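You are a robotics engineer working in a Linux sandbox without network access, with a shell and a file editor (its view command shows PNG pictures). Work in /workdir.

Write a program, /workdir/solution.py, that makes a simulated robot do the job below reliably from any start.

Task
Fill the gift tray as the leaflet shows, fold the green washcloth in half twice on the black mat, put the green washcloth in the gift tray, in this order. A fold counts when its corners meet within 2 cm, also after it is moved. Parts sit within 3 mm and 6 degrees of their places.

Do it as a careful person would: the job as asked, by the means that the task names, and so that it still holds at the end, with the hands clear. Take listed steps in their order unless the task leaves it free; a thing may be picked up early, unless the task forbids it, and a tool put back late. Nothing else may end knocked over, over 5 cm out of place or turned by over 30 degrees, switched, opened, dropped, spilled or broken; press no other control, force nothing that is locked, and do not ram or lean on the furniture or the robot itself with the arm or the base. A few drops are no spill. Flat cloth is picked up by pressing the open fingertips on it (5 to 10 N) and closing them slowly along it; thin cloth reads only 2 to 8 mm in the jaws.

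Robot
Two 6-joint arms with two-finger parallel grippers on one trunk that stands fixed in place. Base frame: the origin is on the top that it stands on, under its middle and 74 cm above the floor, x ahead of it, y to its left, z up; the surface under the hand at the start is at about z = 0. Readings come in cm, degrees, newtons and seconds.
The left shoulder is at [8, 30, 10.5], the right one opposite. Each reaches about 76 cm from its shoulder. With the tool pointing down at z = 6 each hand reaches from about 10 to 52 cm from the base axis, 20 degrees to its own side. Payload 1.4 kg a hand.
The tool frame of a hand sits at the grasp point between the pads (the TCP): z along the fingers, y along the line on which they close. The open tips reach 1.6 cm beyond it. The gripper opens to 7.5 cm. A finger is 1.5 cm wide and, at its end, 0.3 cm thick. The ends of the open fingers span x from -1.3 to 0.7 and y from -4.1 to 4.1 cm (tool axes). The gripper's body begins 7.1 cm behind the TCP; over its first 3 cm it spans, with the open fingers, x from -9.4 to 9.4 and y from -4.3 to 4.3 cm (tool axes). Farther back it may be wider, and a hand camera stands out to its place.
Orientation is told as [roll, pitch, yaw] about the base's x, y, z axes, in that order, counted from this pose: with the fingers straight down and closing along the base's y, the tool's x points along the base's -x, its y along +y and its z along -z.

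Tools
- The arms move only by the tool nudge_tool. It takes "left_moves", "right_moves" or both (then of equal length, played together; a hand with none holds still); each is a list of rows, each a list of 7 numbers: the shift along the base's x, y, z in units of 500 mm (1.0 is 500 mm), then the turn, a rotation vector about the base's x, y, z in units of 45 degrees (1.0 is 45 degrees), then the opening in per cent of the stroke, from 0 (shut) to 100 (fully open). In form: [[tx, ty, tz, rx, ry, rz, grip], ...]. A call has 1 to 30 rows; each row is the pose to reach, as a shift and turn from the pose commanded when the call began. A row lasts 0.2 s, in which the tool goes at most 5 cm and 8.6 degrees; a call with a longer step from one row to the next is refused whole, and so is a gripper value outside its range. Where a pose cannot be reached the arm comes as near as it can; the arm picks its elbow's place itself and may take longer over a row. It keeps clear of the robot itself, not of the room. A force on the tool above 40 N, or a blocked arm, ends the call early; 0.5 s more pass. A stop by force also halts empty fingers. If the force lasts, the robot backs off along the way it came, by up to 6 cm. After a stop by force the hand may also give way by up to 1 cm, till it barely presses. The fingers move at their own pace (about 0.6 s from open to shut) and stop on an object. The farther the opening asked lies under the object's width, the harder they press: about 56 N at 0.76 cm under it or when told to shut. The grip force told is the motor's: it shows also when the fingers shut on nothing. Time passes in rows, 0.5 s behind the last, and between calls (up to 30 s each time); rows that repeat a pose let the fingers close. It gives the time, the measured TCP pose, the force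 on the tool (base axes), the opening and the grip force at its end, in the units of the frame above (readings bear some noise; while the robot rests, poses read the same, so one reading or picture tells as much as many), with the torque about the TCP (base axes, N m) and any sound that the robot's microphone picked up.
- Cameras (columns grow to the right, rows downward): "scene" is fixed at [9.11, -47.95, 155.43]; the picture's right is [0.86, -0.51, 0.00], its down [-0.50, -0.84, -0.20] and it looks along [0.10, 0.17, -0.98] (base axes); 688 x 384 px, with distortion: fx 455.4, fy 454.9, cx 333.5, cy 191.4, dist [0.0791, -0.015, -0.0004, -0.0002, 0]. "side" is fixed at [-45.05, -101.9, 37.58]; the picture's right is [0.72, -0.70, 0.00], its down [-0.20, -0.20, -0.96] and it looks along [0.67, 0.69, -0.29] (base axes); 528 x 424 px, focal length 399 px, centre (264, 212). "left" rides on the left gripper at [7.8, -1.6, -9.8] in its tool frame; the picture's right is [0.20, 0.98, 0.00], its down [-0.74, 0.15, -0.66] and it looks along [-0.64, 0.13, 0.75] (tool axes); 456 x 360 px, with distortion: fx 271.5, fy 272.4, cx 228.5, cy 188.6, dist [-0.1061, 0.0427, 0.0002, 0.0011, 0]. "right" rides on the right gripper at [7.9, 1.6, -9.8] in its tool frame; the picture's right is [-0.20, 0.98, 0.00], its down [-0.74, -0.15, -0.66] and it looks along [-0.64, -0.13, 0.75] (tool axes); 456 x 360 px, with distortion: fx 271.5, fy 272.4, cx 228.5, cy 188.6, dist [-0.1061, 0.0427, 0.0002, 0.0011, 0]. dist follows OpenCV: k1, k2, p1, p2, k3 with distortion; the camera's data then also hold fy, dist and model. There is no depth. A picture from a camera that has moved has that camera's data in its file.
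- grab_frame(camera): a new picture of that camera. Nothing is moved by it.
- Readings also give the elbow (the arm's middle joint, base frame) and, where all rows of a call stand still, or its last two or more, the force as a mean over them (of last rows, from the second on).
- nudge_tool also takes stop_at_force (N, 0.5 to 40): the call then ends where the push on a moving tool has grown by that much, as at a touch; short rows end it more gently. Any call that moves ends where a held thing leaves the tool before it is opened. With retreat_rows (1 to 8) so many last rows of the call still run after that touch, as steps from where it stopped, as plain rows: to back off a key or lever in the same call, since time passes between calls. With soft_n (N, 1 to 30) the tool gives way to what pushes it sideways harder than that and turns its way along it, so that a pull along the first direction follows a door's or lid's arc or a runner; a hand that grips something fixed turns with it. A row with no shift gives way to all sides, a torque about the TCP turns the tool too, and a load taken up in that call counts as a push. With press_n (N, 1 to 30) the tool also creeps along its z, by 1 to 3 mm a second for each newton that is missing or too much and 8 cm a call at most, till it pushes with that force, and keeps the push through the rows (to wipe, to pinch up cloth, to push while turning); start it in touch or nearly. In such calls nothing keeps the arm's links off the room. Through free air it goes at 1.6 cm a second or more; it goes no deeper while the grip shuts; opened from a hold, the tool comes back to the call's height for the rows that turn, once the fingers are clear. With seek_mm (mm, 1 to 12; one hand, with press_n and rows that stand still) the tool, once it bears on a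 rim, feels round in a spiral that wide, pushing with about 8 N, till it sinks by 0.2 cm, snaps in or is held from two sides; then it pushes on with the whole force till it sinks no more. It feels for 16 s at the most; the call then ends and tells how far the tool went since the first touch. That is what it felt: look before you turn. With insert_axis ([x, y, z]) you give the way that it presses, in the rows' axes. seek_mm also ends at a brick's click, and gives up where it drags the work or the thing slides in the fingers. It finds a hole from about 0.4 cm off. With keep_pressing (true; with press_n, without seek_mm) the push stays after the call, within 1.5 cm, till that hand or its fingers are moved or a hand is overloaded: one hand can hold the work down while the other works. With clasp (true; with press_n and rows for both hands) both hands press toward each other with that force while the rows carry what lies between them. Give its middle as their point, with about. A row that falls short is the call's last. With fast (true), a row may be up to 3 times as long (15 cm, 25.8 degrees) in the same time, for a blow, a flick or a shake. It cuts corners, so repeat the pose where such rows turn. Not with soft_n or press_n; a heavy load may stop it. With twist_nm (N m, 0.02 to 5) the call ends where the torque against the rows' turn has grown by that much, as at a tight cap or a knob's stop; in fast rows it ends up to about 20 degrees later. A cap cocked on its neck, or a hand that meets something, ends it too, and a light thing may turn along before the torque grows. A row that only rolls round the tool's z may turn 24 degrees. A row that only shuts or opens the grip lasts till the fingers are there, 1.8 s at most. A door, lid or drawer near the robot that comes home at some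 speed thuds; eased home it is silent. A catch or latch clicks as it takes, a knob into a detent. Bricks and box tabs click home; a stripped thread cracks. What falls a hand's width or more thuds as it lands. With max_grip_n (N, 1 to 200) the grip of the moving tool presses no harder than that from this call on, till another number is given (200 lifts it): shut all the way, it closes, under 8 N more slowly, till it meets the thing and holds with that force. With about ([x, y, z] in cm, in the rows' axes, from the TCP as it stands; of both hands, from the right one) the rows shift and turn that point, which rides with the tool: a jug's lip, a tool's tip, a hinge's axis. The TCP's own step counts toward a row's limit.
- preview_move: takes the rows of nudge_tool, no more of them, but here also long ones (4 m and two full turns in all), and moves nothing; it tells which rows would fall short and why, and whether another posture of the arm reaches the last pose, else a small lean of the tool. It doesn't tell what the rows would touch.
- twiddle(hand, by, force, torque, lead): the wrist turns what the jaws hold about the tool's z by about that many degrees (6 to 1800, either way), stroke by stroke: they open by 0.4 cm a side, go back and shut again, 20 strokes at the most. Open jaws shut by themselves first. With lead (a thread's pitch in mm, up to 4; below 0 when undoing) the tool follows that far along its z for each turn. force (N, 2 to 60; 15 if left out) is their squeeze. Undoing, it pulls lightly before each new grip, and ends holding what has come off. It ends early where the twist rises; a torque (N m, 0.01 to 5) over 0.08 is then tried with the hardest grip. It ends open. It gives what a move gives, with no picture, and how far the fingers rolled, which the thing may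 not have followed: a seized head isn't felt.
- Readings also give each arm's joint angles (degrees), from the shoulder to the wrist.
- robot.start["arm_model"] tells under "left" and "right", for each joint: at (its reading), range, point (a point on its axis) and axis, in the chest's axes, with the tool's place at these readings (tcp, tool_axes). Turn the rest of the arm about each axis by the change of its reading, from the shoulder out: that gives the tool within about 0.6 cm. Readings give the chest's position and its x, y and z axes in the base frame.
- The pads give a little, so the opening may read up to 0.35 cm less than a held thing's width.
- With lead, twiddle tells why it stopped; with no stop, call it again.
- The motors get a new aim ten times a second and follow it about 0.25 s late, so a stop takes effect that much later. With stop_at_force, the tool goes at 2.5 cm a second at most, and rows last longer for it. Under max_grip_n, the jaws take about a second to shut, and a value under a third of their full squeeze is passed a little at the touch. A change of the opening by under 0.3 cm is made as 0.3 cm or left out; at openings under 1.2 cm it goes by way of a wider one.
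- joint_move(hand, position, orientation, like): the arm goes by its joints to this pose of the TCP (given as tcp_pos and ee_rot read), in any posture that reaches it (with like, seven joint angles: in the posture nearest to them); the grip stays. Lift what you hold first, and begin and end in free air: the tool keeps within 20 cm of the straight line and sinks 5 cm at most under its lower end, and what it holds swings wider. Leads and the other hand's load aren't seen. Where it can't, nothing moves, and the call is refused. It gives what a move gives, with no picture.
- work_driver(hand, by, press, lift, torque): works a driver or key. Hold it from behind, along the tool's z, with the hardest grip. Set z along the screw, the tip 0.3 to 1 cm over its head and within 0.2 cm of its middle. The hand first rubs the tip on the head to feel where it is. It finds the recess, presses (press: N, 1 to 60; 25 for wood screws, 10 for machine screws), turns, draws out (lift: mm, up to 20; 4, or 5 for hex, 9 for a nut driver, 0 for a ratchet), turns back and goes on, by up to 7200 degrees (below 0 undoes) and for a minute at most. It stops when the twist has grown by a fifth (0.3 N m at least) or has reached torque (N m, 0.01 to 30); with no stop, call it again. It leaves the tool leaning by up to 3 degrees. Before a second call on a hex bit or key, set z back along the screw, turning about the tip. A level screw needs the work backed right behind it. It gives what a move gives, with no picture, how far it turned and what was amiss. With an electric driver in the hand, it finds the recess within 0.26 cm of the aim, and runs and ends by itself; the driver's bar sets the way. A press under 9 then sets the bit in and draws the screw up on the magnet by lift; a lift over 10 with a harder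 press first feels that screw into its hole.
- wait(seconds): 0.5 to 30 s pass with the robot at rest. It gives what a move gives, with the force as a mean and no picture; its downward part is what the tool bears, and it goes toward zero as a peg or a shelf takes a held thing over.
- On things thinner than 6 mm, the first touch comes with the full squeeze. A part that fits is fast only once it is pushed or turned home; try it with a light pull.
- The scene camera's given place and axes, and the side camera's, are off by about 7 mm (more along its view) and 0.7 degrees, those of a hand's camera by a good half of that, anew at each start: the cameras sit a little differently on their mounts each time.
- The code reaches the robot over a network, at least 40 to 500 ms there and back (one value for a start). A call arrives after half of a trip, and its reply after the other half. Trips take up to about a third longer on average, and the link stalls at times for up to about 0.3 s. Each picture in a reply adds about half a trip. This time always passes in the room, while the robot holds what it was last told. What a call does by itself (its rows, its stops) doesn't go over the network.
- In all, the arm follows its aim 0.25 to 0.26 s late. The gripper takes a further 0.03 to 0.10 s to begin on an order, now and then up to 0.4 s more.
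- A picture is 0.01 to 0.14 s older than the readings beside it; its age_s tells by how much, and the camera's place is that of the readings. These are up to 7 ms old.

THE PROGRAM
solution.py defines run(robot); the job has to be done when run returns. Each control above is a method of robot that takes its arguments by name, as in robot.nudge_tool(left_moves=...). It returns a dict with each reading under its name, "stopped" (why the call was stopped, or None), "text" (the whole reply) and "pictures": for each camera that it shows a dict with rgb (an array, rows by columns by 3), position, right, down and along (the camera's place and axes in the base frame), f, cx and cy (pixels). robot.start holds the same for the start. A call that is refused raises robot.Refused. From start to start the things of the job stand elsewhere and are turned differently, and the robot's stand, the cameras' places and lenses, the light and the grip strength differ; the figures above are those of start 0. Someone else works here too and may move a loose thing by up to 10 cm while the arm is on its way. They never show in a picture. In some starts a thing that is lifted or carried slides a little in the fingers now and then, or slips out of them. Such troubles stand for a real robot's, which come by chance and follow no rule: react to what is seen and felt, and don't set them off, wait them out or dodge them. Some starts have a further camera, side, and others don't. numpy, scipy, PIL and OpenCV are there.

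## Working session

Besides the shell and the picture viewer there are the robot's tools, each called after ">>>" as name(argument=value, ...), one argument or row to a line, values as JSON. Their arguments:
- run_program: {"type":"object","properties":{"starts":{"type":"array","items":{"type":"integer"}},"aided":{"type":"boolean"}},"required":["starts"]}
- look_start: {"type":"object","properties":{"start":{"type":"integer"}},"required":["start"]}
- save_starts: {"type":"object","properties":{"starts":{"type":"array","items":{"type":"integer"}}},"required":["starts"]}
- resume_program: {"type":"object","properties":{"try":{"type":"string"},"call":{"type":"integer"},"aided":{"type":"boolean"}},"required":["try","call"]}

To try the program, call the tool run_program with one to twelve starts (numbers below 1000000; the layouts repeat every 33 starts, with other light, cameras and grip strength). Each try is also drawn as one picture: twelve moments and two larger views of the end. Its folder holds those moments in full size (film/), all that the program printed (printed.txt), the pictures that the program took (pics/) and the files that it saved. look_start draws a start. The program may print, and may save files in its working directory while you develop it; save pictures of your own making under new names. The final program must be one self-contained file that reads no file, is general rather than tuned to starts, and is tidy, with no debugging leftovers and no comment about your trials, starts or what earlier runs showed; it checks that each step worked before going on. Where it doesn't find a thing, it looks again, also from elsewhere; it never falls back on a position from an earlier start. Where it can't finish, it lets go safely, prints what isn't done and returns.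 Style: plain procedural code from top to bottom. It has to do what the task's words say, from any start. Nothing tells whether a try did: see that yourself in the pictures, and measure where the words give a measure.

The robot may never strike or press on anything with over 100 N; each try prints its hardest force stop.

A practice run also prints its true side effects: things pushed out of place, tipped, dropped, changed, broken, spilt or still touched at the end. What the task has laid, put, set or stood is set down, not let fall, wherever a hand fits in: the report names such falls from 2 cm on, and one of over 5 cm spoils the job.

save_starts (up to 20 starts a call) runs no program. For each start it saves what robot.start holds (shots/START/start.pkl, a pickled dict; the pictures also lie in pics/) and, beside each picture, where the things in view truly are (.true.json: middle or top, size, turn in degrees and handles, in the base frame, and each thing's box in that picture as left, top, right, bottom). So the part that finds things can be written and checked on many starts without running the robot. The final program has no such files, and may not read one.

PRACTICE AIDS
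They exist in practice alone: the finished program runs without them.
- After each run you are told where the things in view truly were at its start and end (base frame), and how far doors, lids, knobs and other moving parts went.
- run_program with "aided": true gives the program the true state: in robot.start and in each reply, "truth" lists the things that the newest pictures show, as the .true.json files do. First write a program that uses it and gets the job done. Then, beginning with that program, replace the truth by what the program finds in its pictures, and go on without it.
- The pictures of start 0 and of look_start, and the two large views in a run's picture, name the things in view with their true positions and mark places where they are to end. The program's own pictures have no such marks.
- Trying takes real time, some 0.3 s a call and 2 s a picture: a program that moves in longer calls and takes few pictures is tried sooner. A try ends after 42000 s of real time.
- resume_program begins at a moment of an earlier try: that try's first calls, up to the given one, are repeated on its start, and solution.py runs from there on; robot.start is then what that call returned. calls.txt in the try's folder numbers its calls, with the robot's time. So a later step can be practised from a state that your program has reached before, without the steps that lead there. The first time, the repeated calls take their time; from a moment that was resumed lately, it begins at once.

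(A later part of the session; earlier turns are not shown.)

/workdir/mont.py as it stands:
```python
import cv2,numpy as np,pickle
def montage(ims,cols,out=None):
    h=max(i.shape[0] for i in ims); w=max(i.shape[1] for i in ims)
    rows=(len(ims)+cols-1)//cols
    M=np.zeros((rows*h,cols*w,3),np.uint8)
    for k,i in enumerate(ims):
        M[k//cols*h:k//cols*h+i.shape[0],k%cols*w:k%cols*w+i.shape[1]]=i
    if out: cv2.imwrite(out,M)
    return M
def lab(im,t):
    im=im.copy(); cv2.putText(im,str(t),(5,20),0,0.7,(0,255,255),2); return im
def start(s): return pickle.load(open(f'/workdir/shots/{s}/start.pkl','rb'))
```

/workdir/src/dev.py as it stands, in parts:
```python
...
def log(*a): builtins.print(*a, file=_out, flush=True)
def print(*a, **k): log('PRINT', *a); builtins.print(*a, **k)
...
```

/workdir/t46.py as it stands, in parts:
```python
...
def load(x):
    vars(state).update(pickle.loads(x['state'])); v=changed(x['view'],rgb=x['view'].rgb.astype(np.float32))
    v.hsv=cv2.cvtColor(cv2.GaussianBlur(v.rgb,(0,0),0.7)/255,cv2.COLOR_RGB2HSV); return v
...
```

```bash
cd /workdir; grep -n "SEEN 2" -A75 runs/029_start205/out.txt | grep -v " pic " | cut -c1-240 | head -70
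```

```text
57:SEEN 2 [ 15.51  15.57  16.1  -12.53  30.13 -12.72  29.11  15.04] [28.11 14.03 27.78 13.62] TRUE [[15.5, 15.7, 0.6], [16.0, -12.5, 0.6], [16.4, -13.0, 1.7], [15.2, 14.8, 1.9]] f1 0.9 0.6 all 28.7
58-#46 t=76.6 8r 9s  | r [29.63, -29.64, 13.99] [0.0, -8.2, 0.2] F[0.9, 0.7, -0.1] g7.49  
59-#47 t=79.1 8r 6s  | l [21.85, 15.35, 5.29] [-3.7, 0.3, 1.8] F[0.6, 0.1, 0.9] g5.05  
61-hover left lean 3 3 True off 0.35 open 5.00+0.0 reg 1.00 72
62-#49 t=80.3 1r 5s  | l [21.79, 14.93, 3.09] [-3.5, 0.8, 2.2] F[-0.6, 0.7, 2.2] g5.05  
63-#50 t=81.9 5r 22s {'press_n': 7, 'insert_axis': [0, 0, -1], 'max_grip_n': 200} | l [21.9, 14.83, 2.2] [-3.6, 0.6, 2.3] F[0.8, 0.4, 7.1] g5.05  
64-touch [ 0.11 -0.1   0.13]
65-#51 t=89.3 10r 170s {'press_n': 7, 'insert_axis': [0, 0, -1]} | l [21.9, 13.1, 2.18] [-8.9, 0.9, 1.9] F[0.8, 3.5, 11.0] g0.79  
66-pinched (array([0.09, 0.53, 0.45]), 0.79)
68-held  TRUE [[17.1, 15.4, 1.5], [16.0, -12.5, 0.6], [16.3, -12.9, 1.7], [16.0, 14.4, 3.3]] f1 1.5 0.5 all 28.3
69-#53 t=92.4 12r 67s  | l [22.52, -0.3, 8.96] [4.1, -0.4, 3.3] F[0.9, 0.5, 1.4] g0.76  
70-VARIANT forced
71-#54 t=95.4 12r 59s  | l [22.05, 12.61, 2.73] [2.5, 0.0, 1.8] F[1.9, -2.2, 3.5] g0.76  
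72-#55 t=97.8 9r 42s  | l [22.12, 14.03, 2.6] [1.4, 0.2, 1.7] F[0.9, -3.6, 1.2] g4.62  
74-opened  TRUE [[16.6, 15.6, 0.6], [16.0, -12.5, 0.6], [16.3, -12.9, 1.7], [15.9, 14.9, 2.0]] f1 1.0 0.5 all 28.5
75-#57 t=99.4 4r 12s  | l [22.11, 14.45, 9.43] [2.1, 0.8, 1.6] F[-0.1, 0.5, -2.1] g4.59  
76-#58 t=102.0 10r 7s  | l [16.21, 17.14, 12.37] [-0.2, 3.1, -53.2] F[0.4, 1.2, -2.2] g7.49  
78-#60 t=104.2 6r 5s  | l [28.32, 16.26, 12.38] [0.1, 4.2, -30.8] F[-4.5, 2.8, -3.3] g7.49  
80-#62 t=106.7 7r 5s  | l [29.62, 29.84, 13.92] [0.1, -5.6, 1.6] F[1.9, -0.8, 0.3] g7.49  
81-#63 t=109.5 11r 6s  | r [16.65, -12.89, 12.2] [1.2, 0.7, 59.1] F[-0.5, -1.4, -1.5] g7.49  
83-#65 t=111.7 6r 4s  | r [28.91, -13.4, 11.81] [0.4, 0.9, 35.5] F[-2.3, -1.0, -0.7] g7.49  
85:SEEN 2 [ 16.31  15.58  16.1  -12.51  30.13 -12.71  28.49  15.1 ] [28.1  14.03 27.86 12.18] TRUE [[16.4, 15.7, 0.6], [16.0, -12.5, 0.6], [16.3, -12.9, 1.7], [15.7, 15.0, 1.9]] f1 1.0 0.5 all 28.6
86-#67 t=114.1 7r 6s  | r [29.92, -29.72, 14.22] [0.1, -8.2, 0.3] F[2.7, -0.3, 1.5] g7.49  
87-#68 t=116.7 8r 5s  | l [22.63, 15.27, 5.19] [-3.4, 0.1, 1.7] F[-2.4, 3.9, -1.5] g5.18  
89-hover left lean 3 3 True off 1.75 open 5.20+0.0 reg 1.00 70
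90-#70 t=118.5 4r 4s  | l [22.62, 15.3, 11.91] [-3.1, 0.5, 1.7] F[-0.7, 1.1, -2.2] g5.18  
91-#71 t=121.1 10r 6s  | l [16.89, 16.74, 12.6] [-0.9, 3.6, -51.2] F[0.0, 1.8, -1.5] g7.49  
93-#73 t=123.3 6r 8s  | l [27.93, 16.31, 12.18] [-0.2, 4.5, -32.0] F[-2.4, 0.9, -1.7] g7.49  
95-#75 t=125.8 7r 6s  | l [29.51, 30.01, 14.0] [0.3, -5.8, 2.0] F[-3.2, 0.3, -1.4] g7.49  
96-#76 t=128.7 11r 8s  | r [16.43, -12.82, 12.05] [1.0, 0.7, 59.0] F[-0.1, -0.7, -0.7] g7.49  
98-#78 t=130.9 6r 4s  | r [29.12, -13.47, 11.98] [0.7, 1.4, 35.7] F[-2.7, -1.4, -1.6] g7.49  
100:SEEN 2 [ 16.31  15.59  16.09 -12.5   30.13 -12.7   28.55  15.04] [28.09 14.04 27.78 12.25] TRUE [[16.4, 15.7, 0.6], [16.0, -12.5, 0.6], [16.3, -12.9, 1.7], [15.7, 15.0, 1.9]] f1 1.0 0.5 all 28.6
101-#80 t=133.5 8r 8s  | r [29.9, -29.5, 14.15] [0.0, -8.3, 0.4] F[2.2, 1.3, 1.4] g7.49  
102-#81 t=136.2 8r 6s  | l [22.72, 15.28, 5.44] [-3.3, 0.3, 1.4] F[0.9, -0.2, 0.3] g5.38  
104-hover left lean 3 3 True off 1.85 open 5.40+0.0 reg 1.00 71
105-#83 t=137.9 4r 4s  | l [22.5, 15.26, 11.95] [-3.0, 0.8, 1.5] F[0.8, 2.1, -2.7] g5.38  
106-#84 t=140.6 10r 6s  | l [16.99, 16.63, 12.47] [-0.9, 3.3, -50.8] F[-0.7, 0.4, 0.0] g7.49  
108-#86 t=142.8 6r 4s  | l [27.76, 16.27, 12.43] [-0.1, 4.5, -32.4] F[-2.2, 0.9, -0.5] g7.49  
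110-#88 t=145.2 7r 7s  | l [29.56, 30.23, 13.84] [0.4, -5.6, 2.1] F[1.4, 0.8, 1.2] g7.49  
111-#89 t=148.0 11r 7s  | r [16.25, -12.89, 12.07] [1.0, 0.3, 58.8] F[0.4, -0.9, -0.3] g7.49  
113-#91 t=150.2 6r 4s  | r [29.02, -13.34, 12.12] [0.7, 1.4, 35.6] F[-7.5, -3.5, -5.0] g7.49  
115:SEEN 2 [ 16.35  15.56  16.09 -12.49  30.08 -12.74  28.51  15.  ] [28.05 14.   27.79 12.17] TRUE [[16.4, 15.7, 0.6], [16.0, -12.5, 0.6], [16.3, -12.9, 1.7], [15.7, 15.0, 1.9]] f1 1.0 0.5 all 28.6
116-#93 t=152.9 8r 7s  | r [29.78, -29.65, 14.13] [0.0, -8.2, 0.3] F[1.6, 0.2, 1.7] g7.49  
117-#94 t=155.5 8r 6s  | l [22.93, 14.86, 5.28] [-3.3, 0.1, 1.6] F[0.4, 0.4, 1.5] g5.58  
119-hover left lean 3 3 True off 1.75 open 5.60+0.0 reg 1.00 68
120-#96 t=157.3 4r 3s  | l [22.75, 14.95, 11.83] [-3.0, 0.5, 1.7] F[-1.0, 0.9, -2.4] g5.58  
121-#97 t=159.9 10r 6s  | l [16.92, 16.72, 12.5] [-0.9, 3.8, -51.2] F[-0.8, 1.6, -0.5] g7.49  
123-#99 t=162.3 6r 4s  | l [27.63, 16.27, 12.23] [-0.1, 4.2, -31.9] F[-6.8, 3.1, -3.2] g7.49  
125-#101 t=164.7 7r 5s  | l [29.76, 30.17, 14.05] [0.4, -5.4, 2.1] F[0.5, -1.3, 1.4] g7.49  
126-#102 t=167.5 11r 6s  | r [16.6, -12.91, 12.22] [1.1, 0.6, 59.1] F[0.0, -1.7, -0.7] g7.49  
128-#104 t=169.7 6r 5s  | r [28.91, -13.45, 12.03] [0.7, 1.3, 35.7] F[-3.2, -1.2, -1.3] g7.49  
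130:SEEN 2 [ 16.35  15.56  16.08 -12.59  30.18 -12.74  28.56  15.05] [28.15 14.1  27.84 12.22] TRUE [[16.4, 15.7, 0.6], [16.0, -12.5, 0.6], [16.3, -12.9, 1.7], [15.7, 15.0, 1.9]] f1 1.0 0.5 all 28.6
131-#106 t=172.3 8r 4s  | r [29.8, -29.64, 13.98] [0.1, -8.2, 0.1] F[-1.4, 1.4, -0.9] g7.49  
132-#107 t=174.9 8r 4s  | l [22.58, 14.95, 5.15] [-2.9, 0.1, 1.6] F[-2.0, 2.0, -1.2] g5.78  
134-hover left lean 3 3 True off 1.75 open 5.80+0.0 reg 1.00 70
135-#109 t=176.7 4r 3s  | l [22.68, 15.02, 11.73] [-2.6, 0.4, 1.8] F[1.5, -1.5, -1.2] g5.78  
136-#110 t=179.3 10r 6s  | l [16.94, 16.55, 12.66] [-1.2, 3.7, -51.2] F[-0.6, 1.3, -0.5] g7.49  
138-#112 t=181.5 6r 5s  | l [27.61, 16.57, 12.28] [0.1, 4.2, -31.7] F[-2.4, 0.9, -0.3] g7.49  
140-#114 t=184.0 7r 7s  | l [29.77, 29.89, 13.87] [0.4, -5.7, 1.9] F[1.3, -0.5, 0.7] g7.49  
141-#115 t=186.8 11r 6s  | r [16.41, -13.1, 12.06] [1.1, 0.9, 58.8] F[0.6, 0.0, -0.2] g7.49  
143-#117 t=189.1 6r 4s  | r [29.14, -13.39, 12.14] [0.8, 0.8, 35.6] F[-3.6, -2.0, -1.9] g7.49  
145:SEEN 2 [ 16.34  15.57  16.08 -12.49  30.13 -12.69  28.56  15.04] [28.06 14.06 27.78 12.22] TRUE [[16.4, 15.7, 0.6], [16.0, -12.5, 0.6], [16.3, -12.9, 1.7], [15.7, 15.0, 1.9]] f1 1.0 0.5 all 28.6
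146-Traceback (most recent call last):
147-  File "solution.py", line 2156, in run
148-    try: MAIN(Spy(robot))
149-         ~~~~^^^^^^^^^^^^
150-  File "solution.py", line 2191, in cloth_only
151-    put_in_tray(second_fold(first_fold(see_cloth(on_mat(CORNER_SIGNS * CLOTH_SIZE / 2 + UP * MAT_SIZE[2]), 1))))
152-                ~~~~~~~~~~~^^^^^^^^^^^^^^^^^^^^^^^^^^^^^^^^^^^^^^^^^^^^^^^^^^^^^^^^^^^^^^^^^^^^^^^^^^^^^^^^^^^^
153-  File "solution.py", line 2031, in second_fold
```

```bash
cd /workdir; cat > sm7.py <<'EOF'
# sm7.py RUNS: outstretched right hand in fold 1
import sys,re,glob,numpy as np
f=lambda a:' '.join('%5.2f'%x for x in np.ravel(a))
g=lambda a:' '.join('%4.1f'%x for x in np.ravel(a))
nums=lambda l:[float(x) for x in re.findall(r'-?\d+\.?\d*',l)]
T=lambda l:np.array(eval(l.split('TRUE')[1].split('f1')[0]))
rows=[]
for r in sys.argv[1:]:
  for d in sorted(glob.glob('runs/%s_*'%r),key=lambda d:int(d.split('start')[1].split('_')[0])):
    s=int(d.split('start')[1])
    if s%33 not in(13,19,24): continue
    two=None;n=0
    for l in open(d+'/out.txt'):
        if l.startswith('SEEN 1') and 'TRUE' in l: one=T(l); seen=np.array(nums(l.split('TRUE')[0])[1:9]).reshape(4,2)
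        if l.startswith('SEEN 2') and 'TRUE' in l: two=T(l); break
        if l.startswith('pinched'): p=nums(l); n+=1
        if l.startswith('touch'): t=nums(l)
        if l.startswith('hover right'): h=l.split()[5][0]+l.split()[7]
        if l.startswith('held'): held=T(l)
        if l.startswith('target right'): tg=l.split(None,2)[2].strip()
        if l.startswith('landed'): landed=nums(l)
        if l.startswith('down'): down=T(l)
    if two is None: continue
    rows.append((two[2,0]-two[1,0],'%s %4d n%d %s t %s p %s g %.2f %.2f | held %s | c1 %s | down %s -> %s %s'%(r,s,n,h,g(t[3:6]),g(p[4:7]),p[7],landed[7],g(held[2]-one[2]),g((two[1]-one[1])[:2]),g(down[2]-down[1]),g(two[2]-two[1]),tg)))
for _,l in sorted(rows): print(l)
EOF
python3 sm7.py 026 027 028 029
```

```text
029  354 n1 T-0.15 t -0.1 -0.1  0.6 p  1.2  0.5  0.7 g 0.81 0.41 | held -2.4  2.0  0.1 | c1  2.8 -0.1 | down  2.8  1.8  1.9 -> -2.3  0.0  0.2 True [ 2.8 -0.   0. ]
027  277 n1 T-0.13 t -0.0  0.1  0.5 p  1.1  0.7  0.8 g 0.38 0.38 | held -2.9  2.2  0.5 | c1  1.7 -0.2 | down  3.3  1.9  1.8 -> -1.5 -0.4  0.7 True [ 2.3 -0.   0. ]
027  321 n2 T-0.22 t -0.1 -0.1  0.6 p  0.7  0.1  0.7 g 0.61 0.42 | held -3.4  1.7  0.5 | c1  0.4  0.0 | down  3.3  2.4  1.6 -> -1.4  0.1  0.0 True [0.4 0.1 0. ]
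029  244 n1 T-0.15 t  0.1 -0.1  0.6 p  1.2  0.5  0.7 g 0.42 0.38 | held -3.0  2.2  1.1 | c1  1.5 -0.1 | down  3.1  2.3  2.2 -> -1.4 -0.6  0.0 True [ 1.5 -0.   0. ]
029  277 n1 T-0.11 t -0.0  0.1  0.4 p  1.1  0.6  0.6 g 0.65 0.38 | held -2.9  2.3  1.0 | c1  1.4 -0.2 | down  2.9  2.4  2.1 -> -1.3 -0.6  0.1 True [1.7 0.1 0. ]
028  288 n2 T-0.45 t  0.0 -0.1  0.5 p  0.9  0.0  0.6 g 0.61 0.61 | held -3.0  1.2  1.0 | c1  0.5  0.1 | down  3.0  2.2  2.3 -> -1.0 -0.1  0.3 True [0.5 0.1 0. ]
029  217 n2 T0.18 t  0.0 -0.0  0.5 p  0.9  0.5  0.6 g 0.58 0.54 | held -3.5  1.9  0.0 | c1 -0.6  0.2 | down  3.5  2.1  1.0 -> -0.8  0.2  1.7 True [-0.5  0.2  0. ]
028  354 n1 T-0.25 t  0.1  0.0  0.5 p  0.9  0.4  0.6 g 0.33 0.33 | held -3.0  1.6  0.1 | c1  0.6  0.1 | down  2.9  1.3  1.2 -> -0.6 -0.1  1.1 True [0.4 0.1 0. ]
027  288 n1 T-0.05 t  0.0  0.0  0.6 p  0.9  0.2  0.6 g 0.58 0.32 | held -2.9  1.4  0.1 | c1  0.1  0.0 | down  3.1  1.7  1.5 -> -0.5  0.2  1.2 True [0.1 0.2 0. ]
027  354 n1 T-0.15 t  0.1  0.1  0.6 p  0.9  0.6  0.7 g 0.33 0.33 | held -3.0  1.7  0.1 | c1  0.5  0.0 | down  2.9  1.9  1.4 -> -0.5  0.0  1.2 True [0.5 0.1 0. ]
026  255 n1 T-0.05 t  0.1  0.2  0.6 p  1.1  0.4  0.6 g 0.60 0.32 | held -3.0  1.6  0.1 | c1  0.2  0.0 | down  3.0  1.5  1.4 -> -0.2 -0.2  1.1 True [0.3 0.1 0. ]
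028  255 n1 T0.02 t -0.0 -0.0  0.5 p  0.8  0.5  0.7 g 0.34 0.33 | held -3.4  1.8  0.2 | c1  0.8  0.0 | down  3.1  1.6  1.3 -> -0.1  0.1  1.1 True [0.9 0.1 0. ]
029  255 n1 T-0.05 t  0.1  0.0  0.7 p  1.2  0.6  0.8 g 0.33 0.31 | held -2.9  1.9  0.2 | c1  1.0  0.0 | down  2.9  1.6  1.3 -> -0.1  0.4  1.5 True [1.1 0.1 0. ]
027  222 n1 T-0.03 t  0.0  0.1  0.6 p  0.9  0.5  0.6 g 0.34 0.31 | held -3.2  1.8  0.2 | c1  0.3  0.0 | down  3.2  1.9  1.4 ->  0.0  0.3  1.2 True [0.4 0.2 0. ]
028  222 n1 T-0.03 t -0.0  0.3  0.5 p  0.9  0.4  0.6 g 0.62 0.34 | held -3.2  1.6  0.1 | c1  0.3  0.0 | down  3.2  1.5  1.5 ->  0.0 -0.2  1.2 True [0.4 0.2 0. ]
028  277 n1 T-0.22 t  0.2  0.1  0.6 p  1.0  0.4  0.6 g 0.34 0.34 | held -3.1  1.8  0.1 | c1  0.5  0.0 | down  3.3  1.3  1.3 ->  0.1 -0.5  1.0 True [0.7 0.1 0. ]
028  321 n1 T-0.15 t  0.0  0.0  0.6 p  1.0  0.4  0.7 g 0.55 0.30 | held -2.9  1.7  0.2 | c1  0.9  0.0 | down  2.8  1.6  1.0 ->  0.1  0.3  1.4 True [1.  0.2 0. ]
029  151 n1 T-0.35 t -0.1 -0.1  0.8 p  0.8  0.3  0.9 g 0.61 0.30 | held -2.9  1.6  0.1 | c1  1.0 -0.1 | down  2.8  1.8  1.0 ->  0.1  0.4  1.5 True [0.8 0.1 0. ]
026  178 n1 T-0.20 t -0.1 -0.1  0.6 p  0.9  0.3  0.7 g 0.58 0.32 | held -3.1  1.8  0.1 | c1  0.8 -0.1 | down  2.9  1.6  1.0 ->  0.1  0.5  1.4 True [0.8 0.1 0. ]
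026  211 n1 T-0.35 t -0.1  0.0  0.6 p  0.7  0.7  0.6 g 0.66 0.32 | held -3.1  1.9  0.1 | c1  0.8 -0.1 | down  3.1  1.6  1.1 ->  0.1  0.5  1.5 True [0.95 0.14 0.  ]
026  244 n1 T-0.22 t  0.0  0.1  0.6 p  1.0  0.6  0.6 g 0.30 0.30 | held -3.2  2.0  0.2 | c1  0.7  0.0 | down  3.1  1.6  1.3 ->  0.2  0.2  1.3 True [0.7 0.1 0. ]
026  118 n1 T-0.15 t -0.0 -0.2  0.5 p  0.6  0.1  0.6 g 0.56 0.31 | held -3.3  1.7  0.1 | c1  0.8 -0.1 | down  3.2  1.8  1.0 ->  0.3  0.6  1.6 True [0.8 0.2 0. ]
026  250 n1 T-0.25 t  0.1 -0.2  0.5 p  0.9  0.4  0.5 g 0.31 0.31 | held -3.2  2.0  0.1 | c1  0.9 -0.1 | down  3.1  1.7  1.0 ->  0.4  0.5  1.7 True [1.  0.3 0. ]
029  184 n1 T-0.18 t -0.3  0.1  0.6 p  0.4  0.6  0.7 g 0.33 0.30 | held -3.4  2.0  0.2 | c1  0.9 -0.1 | down  3.2  1.6  1.1 ->  0.4  0.3  1.6 True [1.  0.1 0. ]
026  222 n1 T-0.05 t  0.1 -0.1  0.5 p  1.1  0.2  0.6 g 0.34 0.31 | held -2.9  1.6  0.2 | c1  0.6  0.0 | down  3.0  1.5  1.3 ->  0.5  0.0  1.3 True [0.6 0.2 0. ]
028  283 n1 T-0.20 t  0.1 -0.1  0.5 p  0.8  0.4  0.6 g 0.33 0.30 | held -3.3  2.0  0.2 | c1  0.9 -0.1 | down  3.2  1.7  1.1 ->  0.5  0.4  1.7 True [0.9 0.2 0. ]
029  250 n1 T-0.15 t  0.1 -0.2  0.6 p  0.8  0.2  0.6 g 0.53 0.31 | held -3.2  1.7  0.1 | c1  0.9 -0.1 | down  3.2  1.6  1.0 ->  0.5  0.4  1.5 True [1.  0.2 0. ]
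026  217 n1 T-0.25 t -0.1 -0.1  0.5 p  0.9  0.2  0.6 g 0.58 0.31 | held -3.1  1.7  0.1 | c1  1.0 -0.1 | down  3.1  1.7  0.9 ->  0.6  0.4  1.6 True [1.  0.1 0. ]
027  283 n1 T-0.15 t -0.0 -0.1  0.5 p  0.9  0.4  0.6 g 0.45 0.42 | held -3.0  1.9  0.1 | c1  1.1 -0.1 | down  3.0  1.9  0.9 ->  0.7  0.7  2.0 True [1.1 0.2 0. ]
029  283 n1 T-0.22 t  0.1 -0.0  0.5 p  1.3  0.6  0.6 g 0.45 0.42 | held -2.8  2.0  0.2 | c1  1.4 -0.1 | down  3.3  1.7  0.8 ->  1.1  0.6  2.1 True [1.4 0.2 0. ]
```

```bash
cd /workdir; cat > t80.py <<'EOF'
import sys
from mont import *; from geo import *
ims=[]
for d in sys.argv[1:]:
    L=[e for e in pickle.load(open(f'runs/{d}/log.pkl','rb')) if e['kind']=='pic' and e['cam']=='right']
    sel=[e for e in L if e['who'].startswith('hover<take_cloth<first')][-1:]+[e for e in L if e['who'].startswith('dev_look<close_on')][-1:]+[e for e in L if 'fold_over<first' in e['who']][-2:]
    for e in sel: ims.append(lab(np.ascontiguousarray(e['pic']['rgb'][::-1,::-1,::-1]),d+' #%d'%e['n']))
montage(ims,4,'v/a.png')
EOF
python3 t80.py 029_start354 029_start277 029_start250 029_start283; grep -h "^held" runs/029_start354/out.txt runs/029_start277/out.txt runs/029_start244/out.txt runs/029_start250/out.txt runs/029_start283/out.txt | grep "all 3[0-9]" | cut -c1-120
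```

```text
held   TRUE [[15.2, 44.0, 0.6], [19.0, 16.2, 0.6], [42.1, 19.1, 0.7], [41.2, 44.7, 0.6]] f1 26.0 23.3 all 36.7
held   TRUE [[15.1, 45.4, 0.6], [17.1, 17.3, 0.6], [41.1, 20.0, 1.6], [41.0, 45.4, 0.7]] f1 25.9 24.2 all 36.9
held   TRUE [[15.1, 45.4, 0.6], [17.1, 17.4, 0.6], [41.0, 19.9, 1.7], [40.9, 45.4, 0.7]] f1 25.8 24.0 all 36.7
held   TRUE [[15.1, 45.6, 0.6], [16.5, 17.4, 0.6], [40.8, 19.4, 0.7], [41.1, 45.6, 0.6]] f1 26.0 24.4 all 37.4
held   TRUE [[15.1, 45.5, 0.6], [16.9, 17.4, 0.6], [41.2, 19.7, 0.8], [41.0, 45.5, 0.7]] f1 25.9 24.4 all 37.0
```

View /workdir/v/a.png

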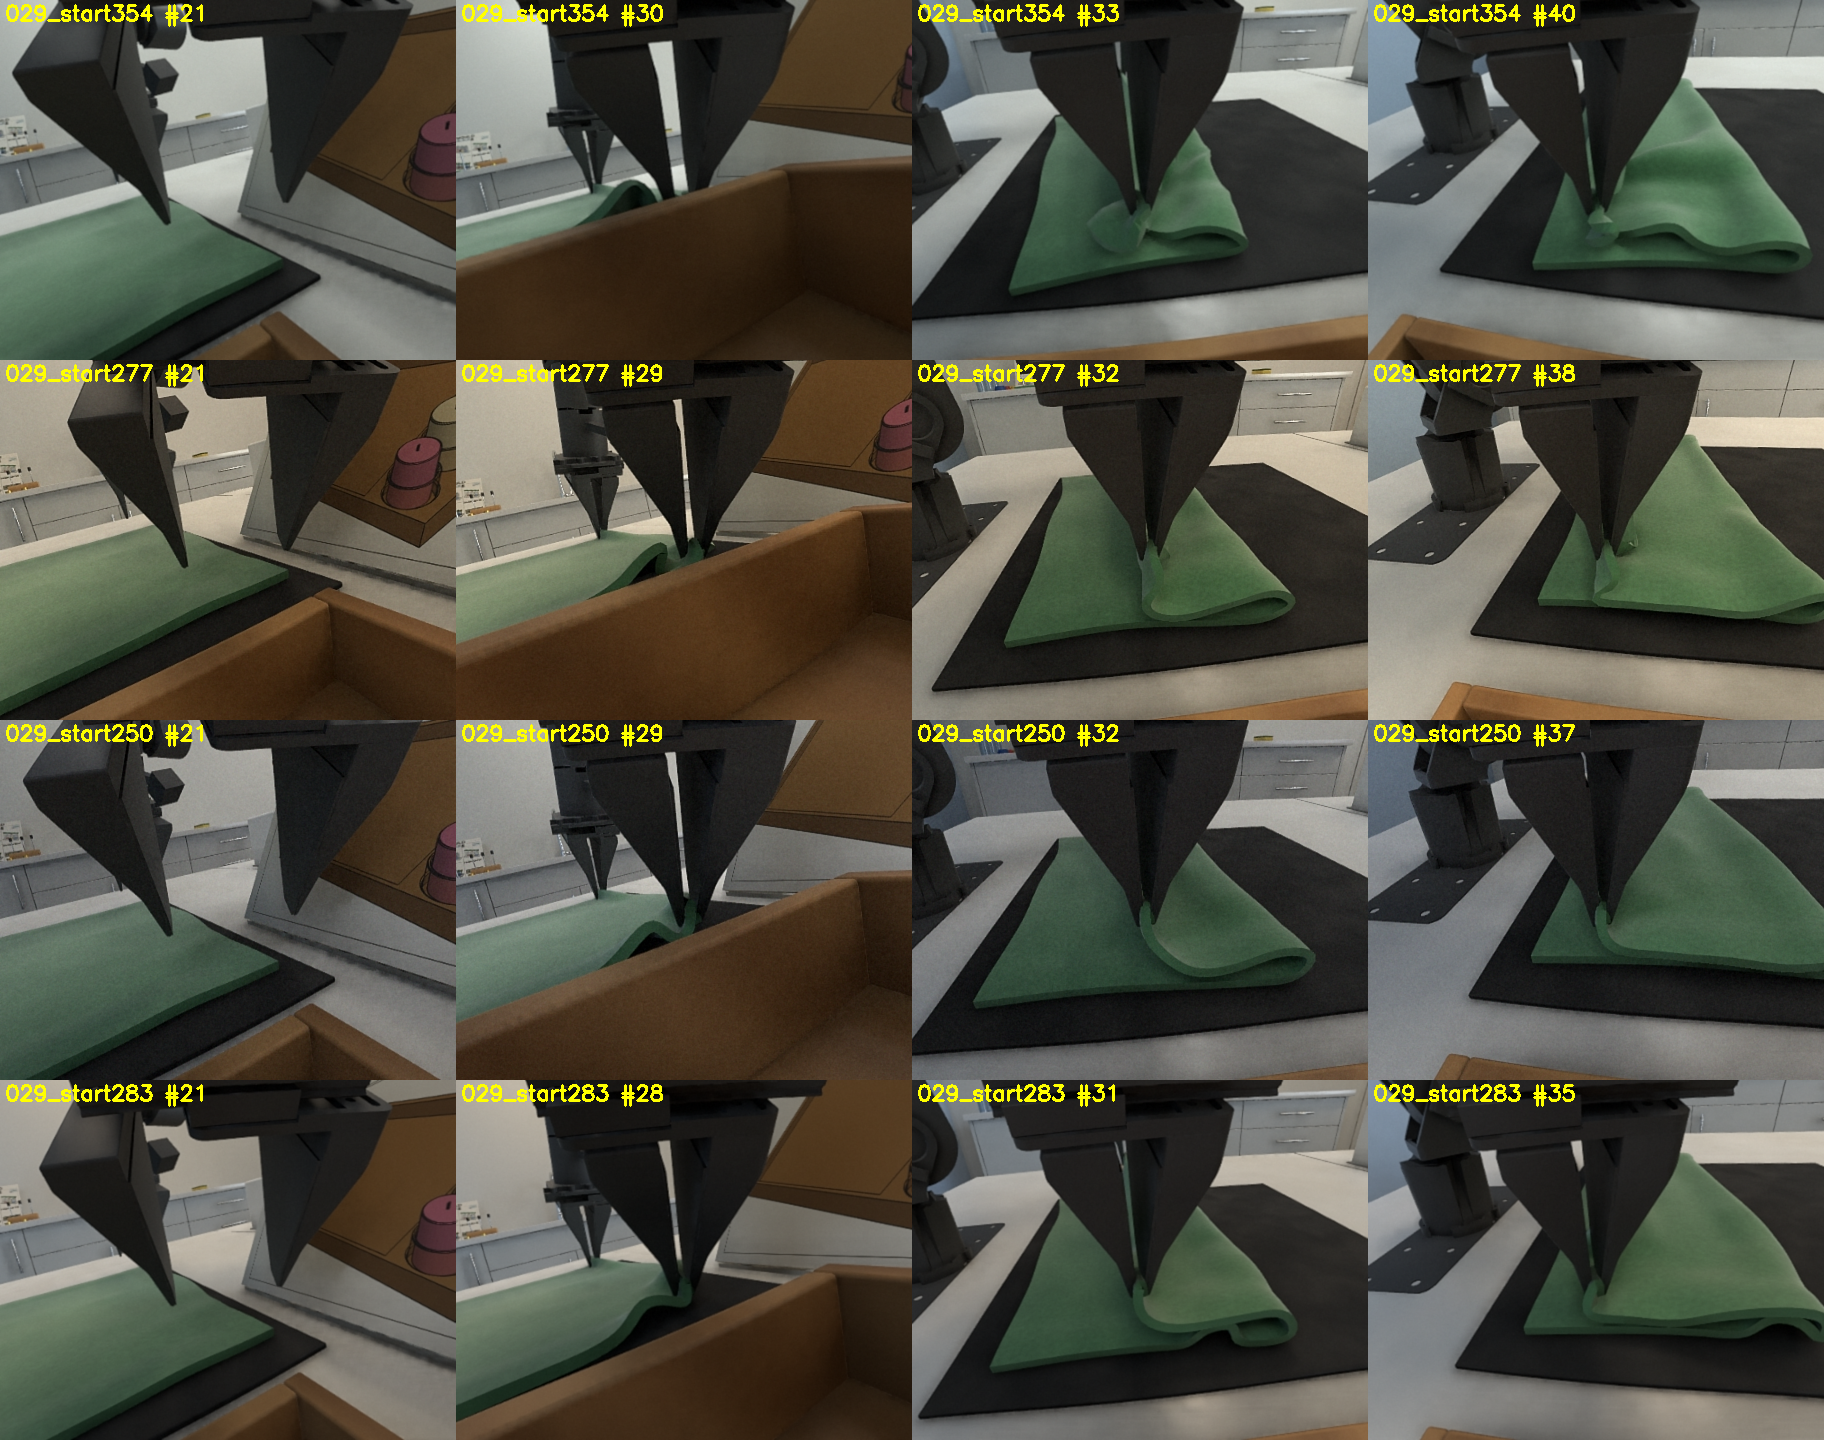

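```bash
cd /workdir; for d in 029_start354 029_start277 029_start244 027_start277 029_start250 029_start283 029_start184 026_start118 028_start222; do echo == $d; awk '/SEEN 2/{exit} /press_n/||/^hover right/||/^pinched/' runs/$d/out.txt | sed -e "s/{.*}//" -e "s/| l [^|]*|/|/" | cut -c1-220; done
```

```text
== 029_start354
hover right lean 42 18 True off -0.15 open 4.52+0.8 reg 0.97 75
#27 t=52.1 5r 19s  | r [42.5, 17.8, 2.49] [8.6, -42.1, 66.3] F[7.2, 6.6, 6.7] g4.51  
#28 t=59.5 9r 117s  | r [41.65, 19.01, 2.37] [8.7, -45.8, 66.0] F[-0.6, -3.0, 8.6] g0.81  
pinched (array([0.83, 0.18, 0.56]), 0.55) (array([1.25, 0.51, 0.68]), 0.81)
== 029_start277
hover right lean 39 18 True off -0.11 open 4.92+0.0 reg 0.86 82
#26 t=53.1 5r 14s  | r [41.96, 18.72, 2.51] [7.8, -39.3, 65.8] F[3.4, 4.7, 5.1] g4.9  
#27 t=60.8 10r 115s  | r [40.75, 19.96, 2.45] [9.3, -42.7, 64.6] F[3.4, 0.7, 9.7] g0.65  
pinched (array([0.65, 0.24, 0.55]), 0.36) (array([1.09, 0.62, 0.59]), 0.65)
== 029_start244
hover right lean 39 18 True off -0.15 open 4.97+0.0 reg 0.98 79
#24 t=52.7 5r 15s  | r [42.04, 18.57, 2.54] [7.5, -39.6, 66.4] F[4.1, 5.1, 2.8] g5.02  
#25 t=56.2 10r 51s  | r [40.75, 19.83, 2.45] [9.2, -42.9, 65.2] F[0.6, -1.9, 7.1] g0.42  
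pinched (array([0.79, 0.08, 0.47]), 0.34) (array([1.18, 0.47, 0.67]), 0.42)
== 027_start277
hover right lean 39 18 True off -0.13 open 4.92 reg 1.00 91
#26 t=53.0 5r 22s  | r [42.04, 18.61, 2.5] [7.7, -39.7, 66.2] F[5.6, 5.9, 3.4] g4.9  
#27 t=56.5 10r 61s  | r [40.86, 19.96, 2.52] [9.1, -43.2, 65.4] F[1.7, -2.3, 6.8] g0.38  
pinched (array([0.74, 0.27, 0.65]), 0.36) (array([1.11, 0.67, 0.75]), 0.38)
== 029_start250
hover right lean 39 18 True off -0.15 open 4.87+0.8 reg 1.00 82
#26 t=56.7 5r 15s  | r [42.73, 18.29, 2.12] [3.1, -37.5, 69.4] F[4.2, 3.8, 3.7] g4.9  
#27 t=64.5 10r 114s  | r [41.1, 19.42, 1.9] [5.0, -40.4, 68.3] F[-0.7, -3.0, 9.4] g0.53  
pinched (array([0.78, 0.15, 0.62]), 0.56) (array([0.78, 0.21, 0.59]), 0.53)
== 029_start283
hover right lean 39 18 True off -0.22 open 4.97+0.0 reg 0.99 80
#25 t=44.0 5r 12s  | r [42.6, 18.43, 2.04] [3.2, -37.5, 69.4] F[-2.9, -3.2, 2.6] g5.01  
#26 t=51.4 10r 104s  | r [41.48, 19.77, 1.96] [4.2, -40.8, 68.6] F[3.5, -0.5, 10.6] g0.45  
pinched (array([0.67, 0.16, 0.51]), 0.63) (array([1.27, 0.55, 0.64]), 0.45)
== 029_start184
hover right lean 39 18 True off -0.18 open 4.97+0.0 reg 1.00 86
#26 t=49.8 5r 13s  | r [42.51, 18.49, 2.12] [3.3, -36.9, 69.3] F[1.6, 1.8, 3.3] g4.99  
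#27 t=57.4 10r 113s  | r [40.9, 19.73, 1.97] [5.0, -39.9, 68.4] F[0.9, -3.2, 10.0] g0.33  
pinched (array([0.6 , 0.43, 0.61]), 0.57) (array([0.39, 0.55, 0.67]), 0.33)
== 026_start118
hover right lean 39 18 True off -0.15 open 4.97 reg 1.00 86
#26 t=47.1 5r 19s  | r [42.55, 18.3, 2.1] [3.1, -37.1, 69.3] F[0.4, 0.0, 2.1] g5.01  
#27 t=54.6 10r 98s  | r [40.91, 19.37, 1.94] [5.2, -39.8, 68.3] F[1.5, -1.8, 8.0] g0.56  
pinched (array([0.86, 0.19, 0.55]), 0.53) (array([0.63, 0.14, 0.57]), 0.56)
== 028_start222
hover right lean 42 18 True off -0.03 open 4.52+0.8 reg 0.87 80
#27 t=48.6 5r 14s  | r [42.32, 18.14, 2.56] [8.2, -41.9, 66.3] F[9.5, 10.2, 3.3] g4.5  
#28 t=55.8 9r 113s  | r [41.09, 18.95, 2.39] [10.0, -44.6, 64.6] F[3.6, 0.2, 10.4] g0.62  
pinched (array([0.52, 0.22, 0.57]), 0.57) (array([0.88, 0.44, 0.56]), 0.62)
```

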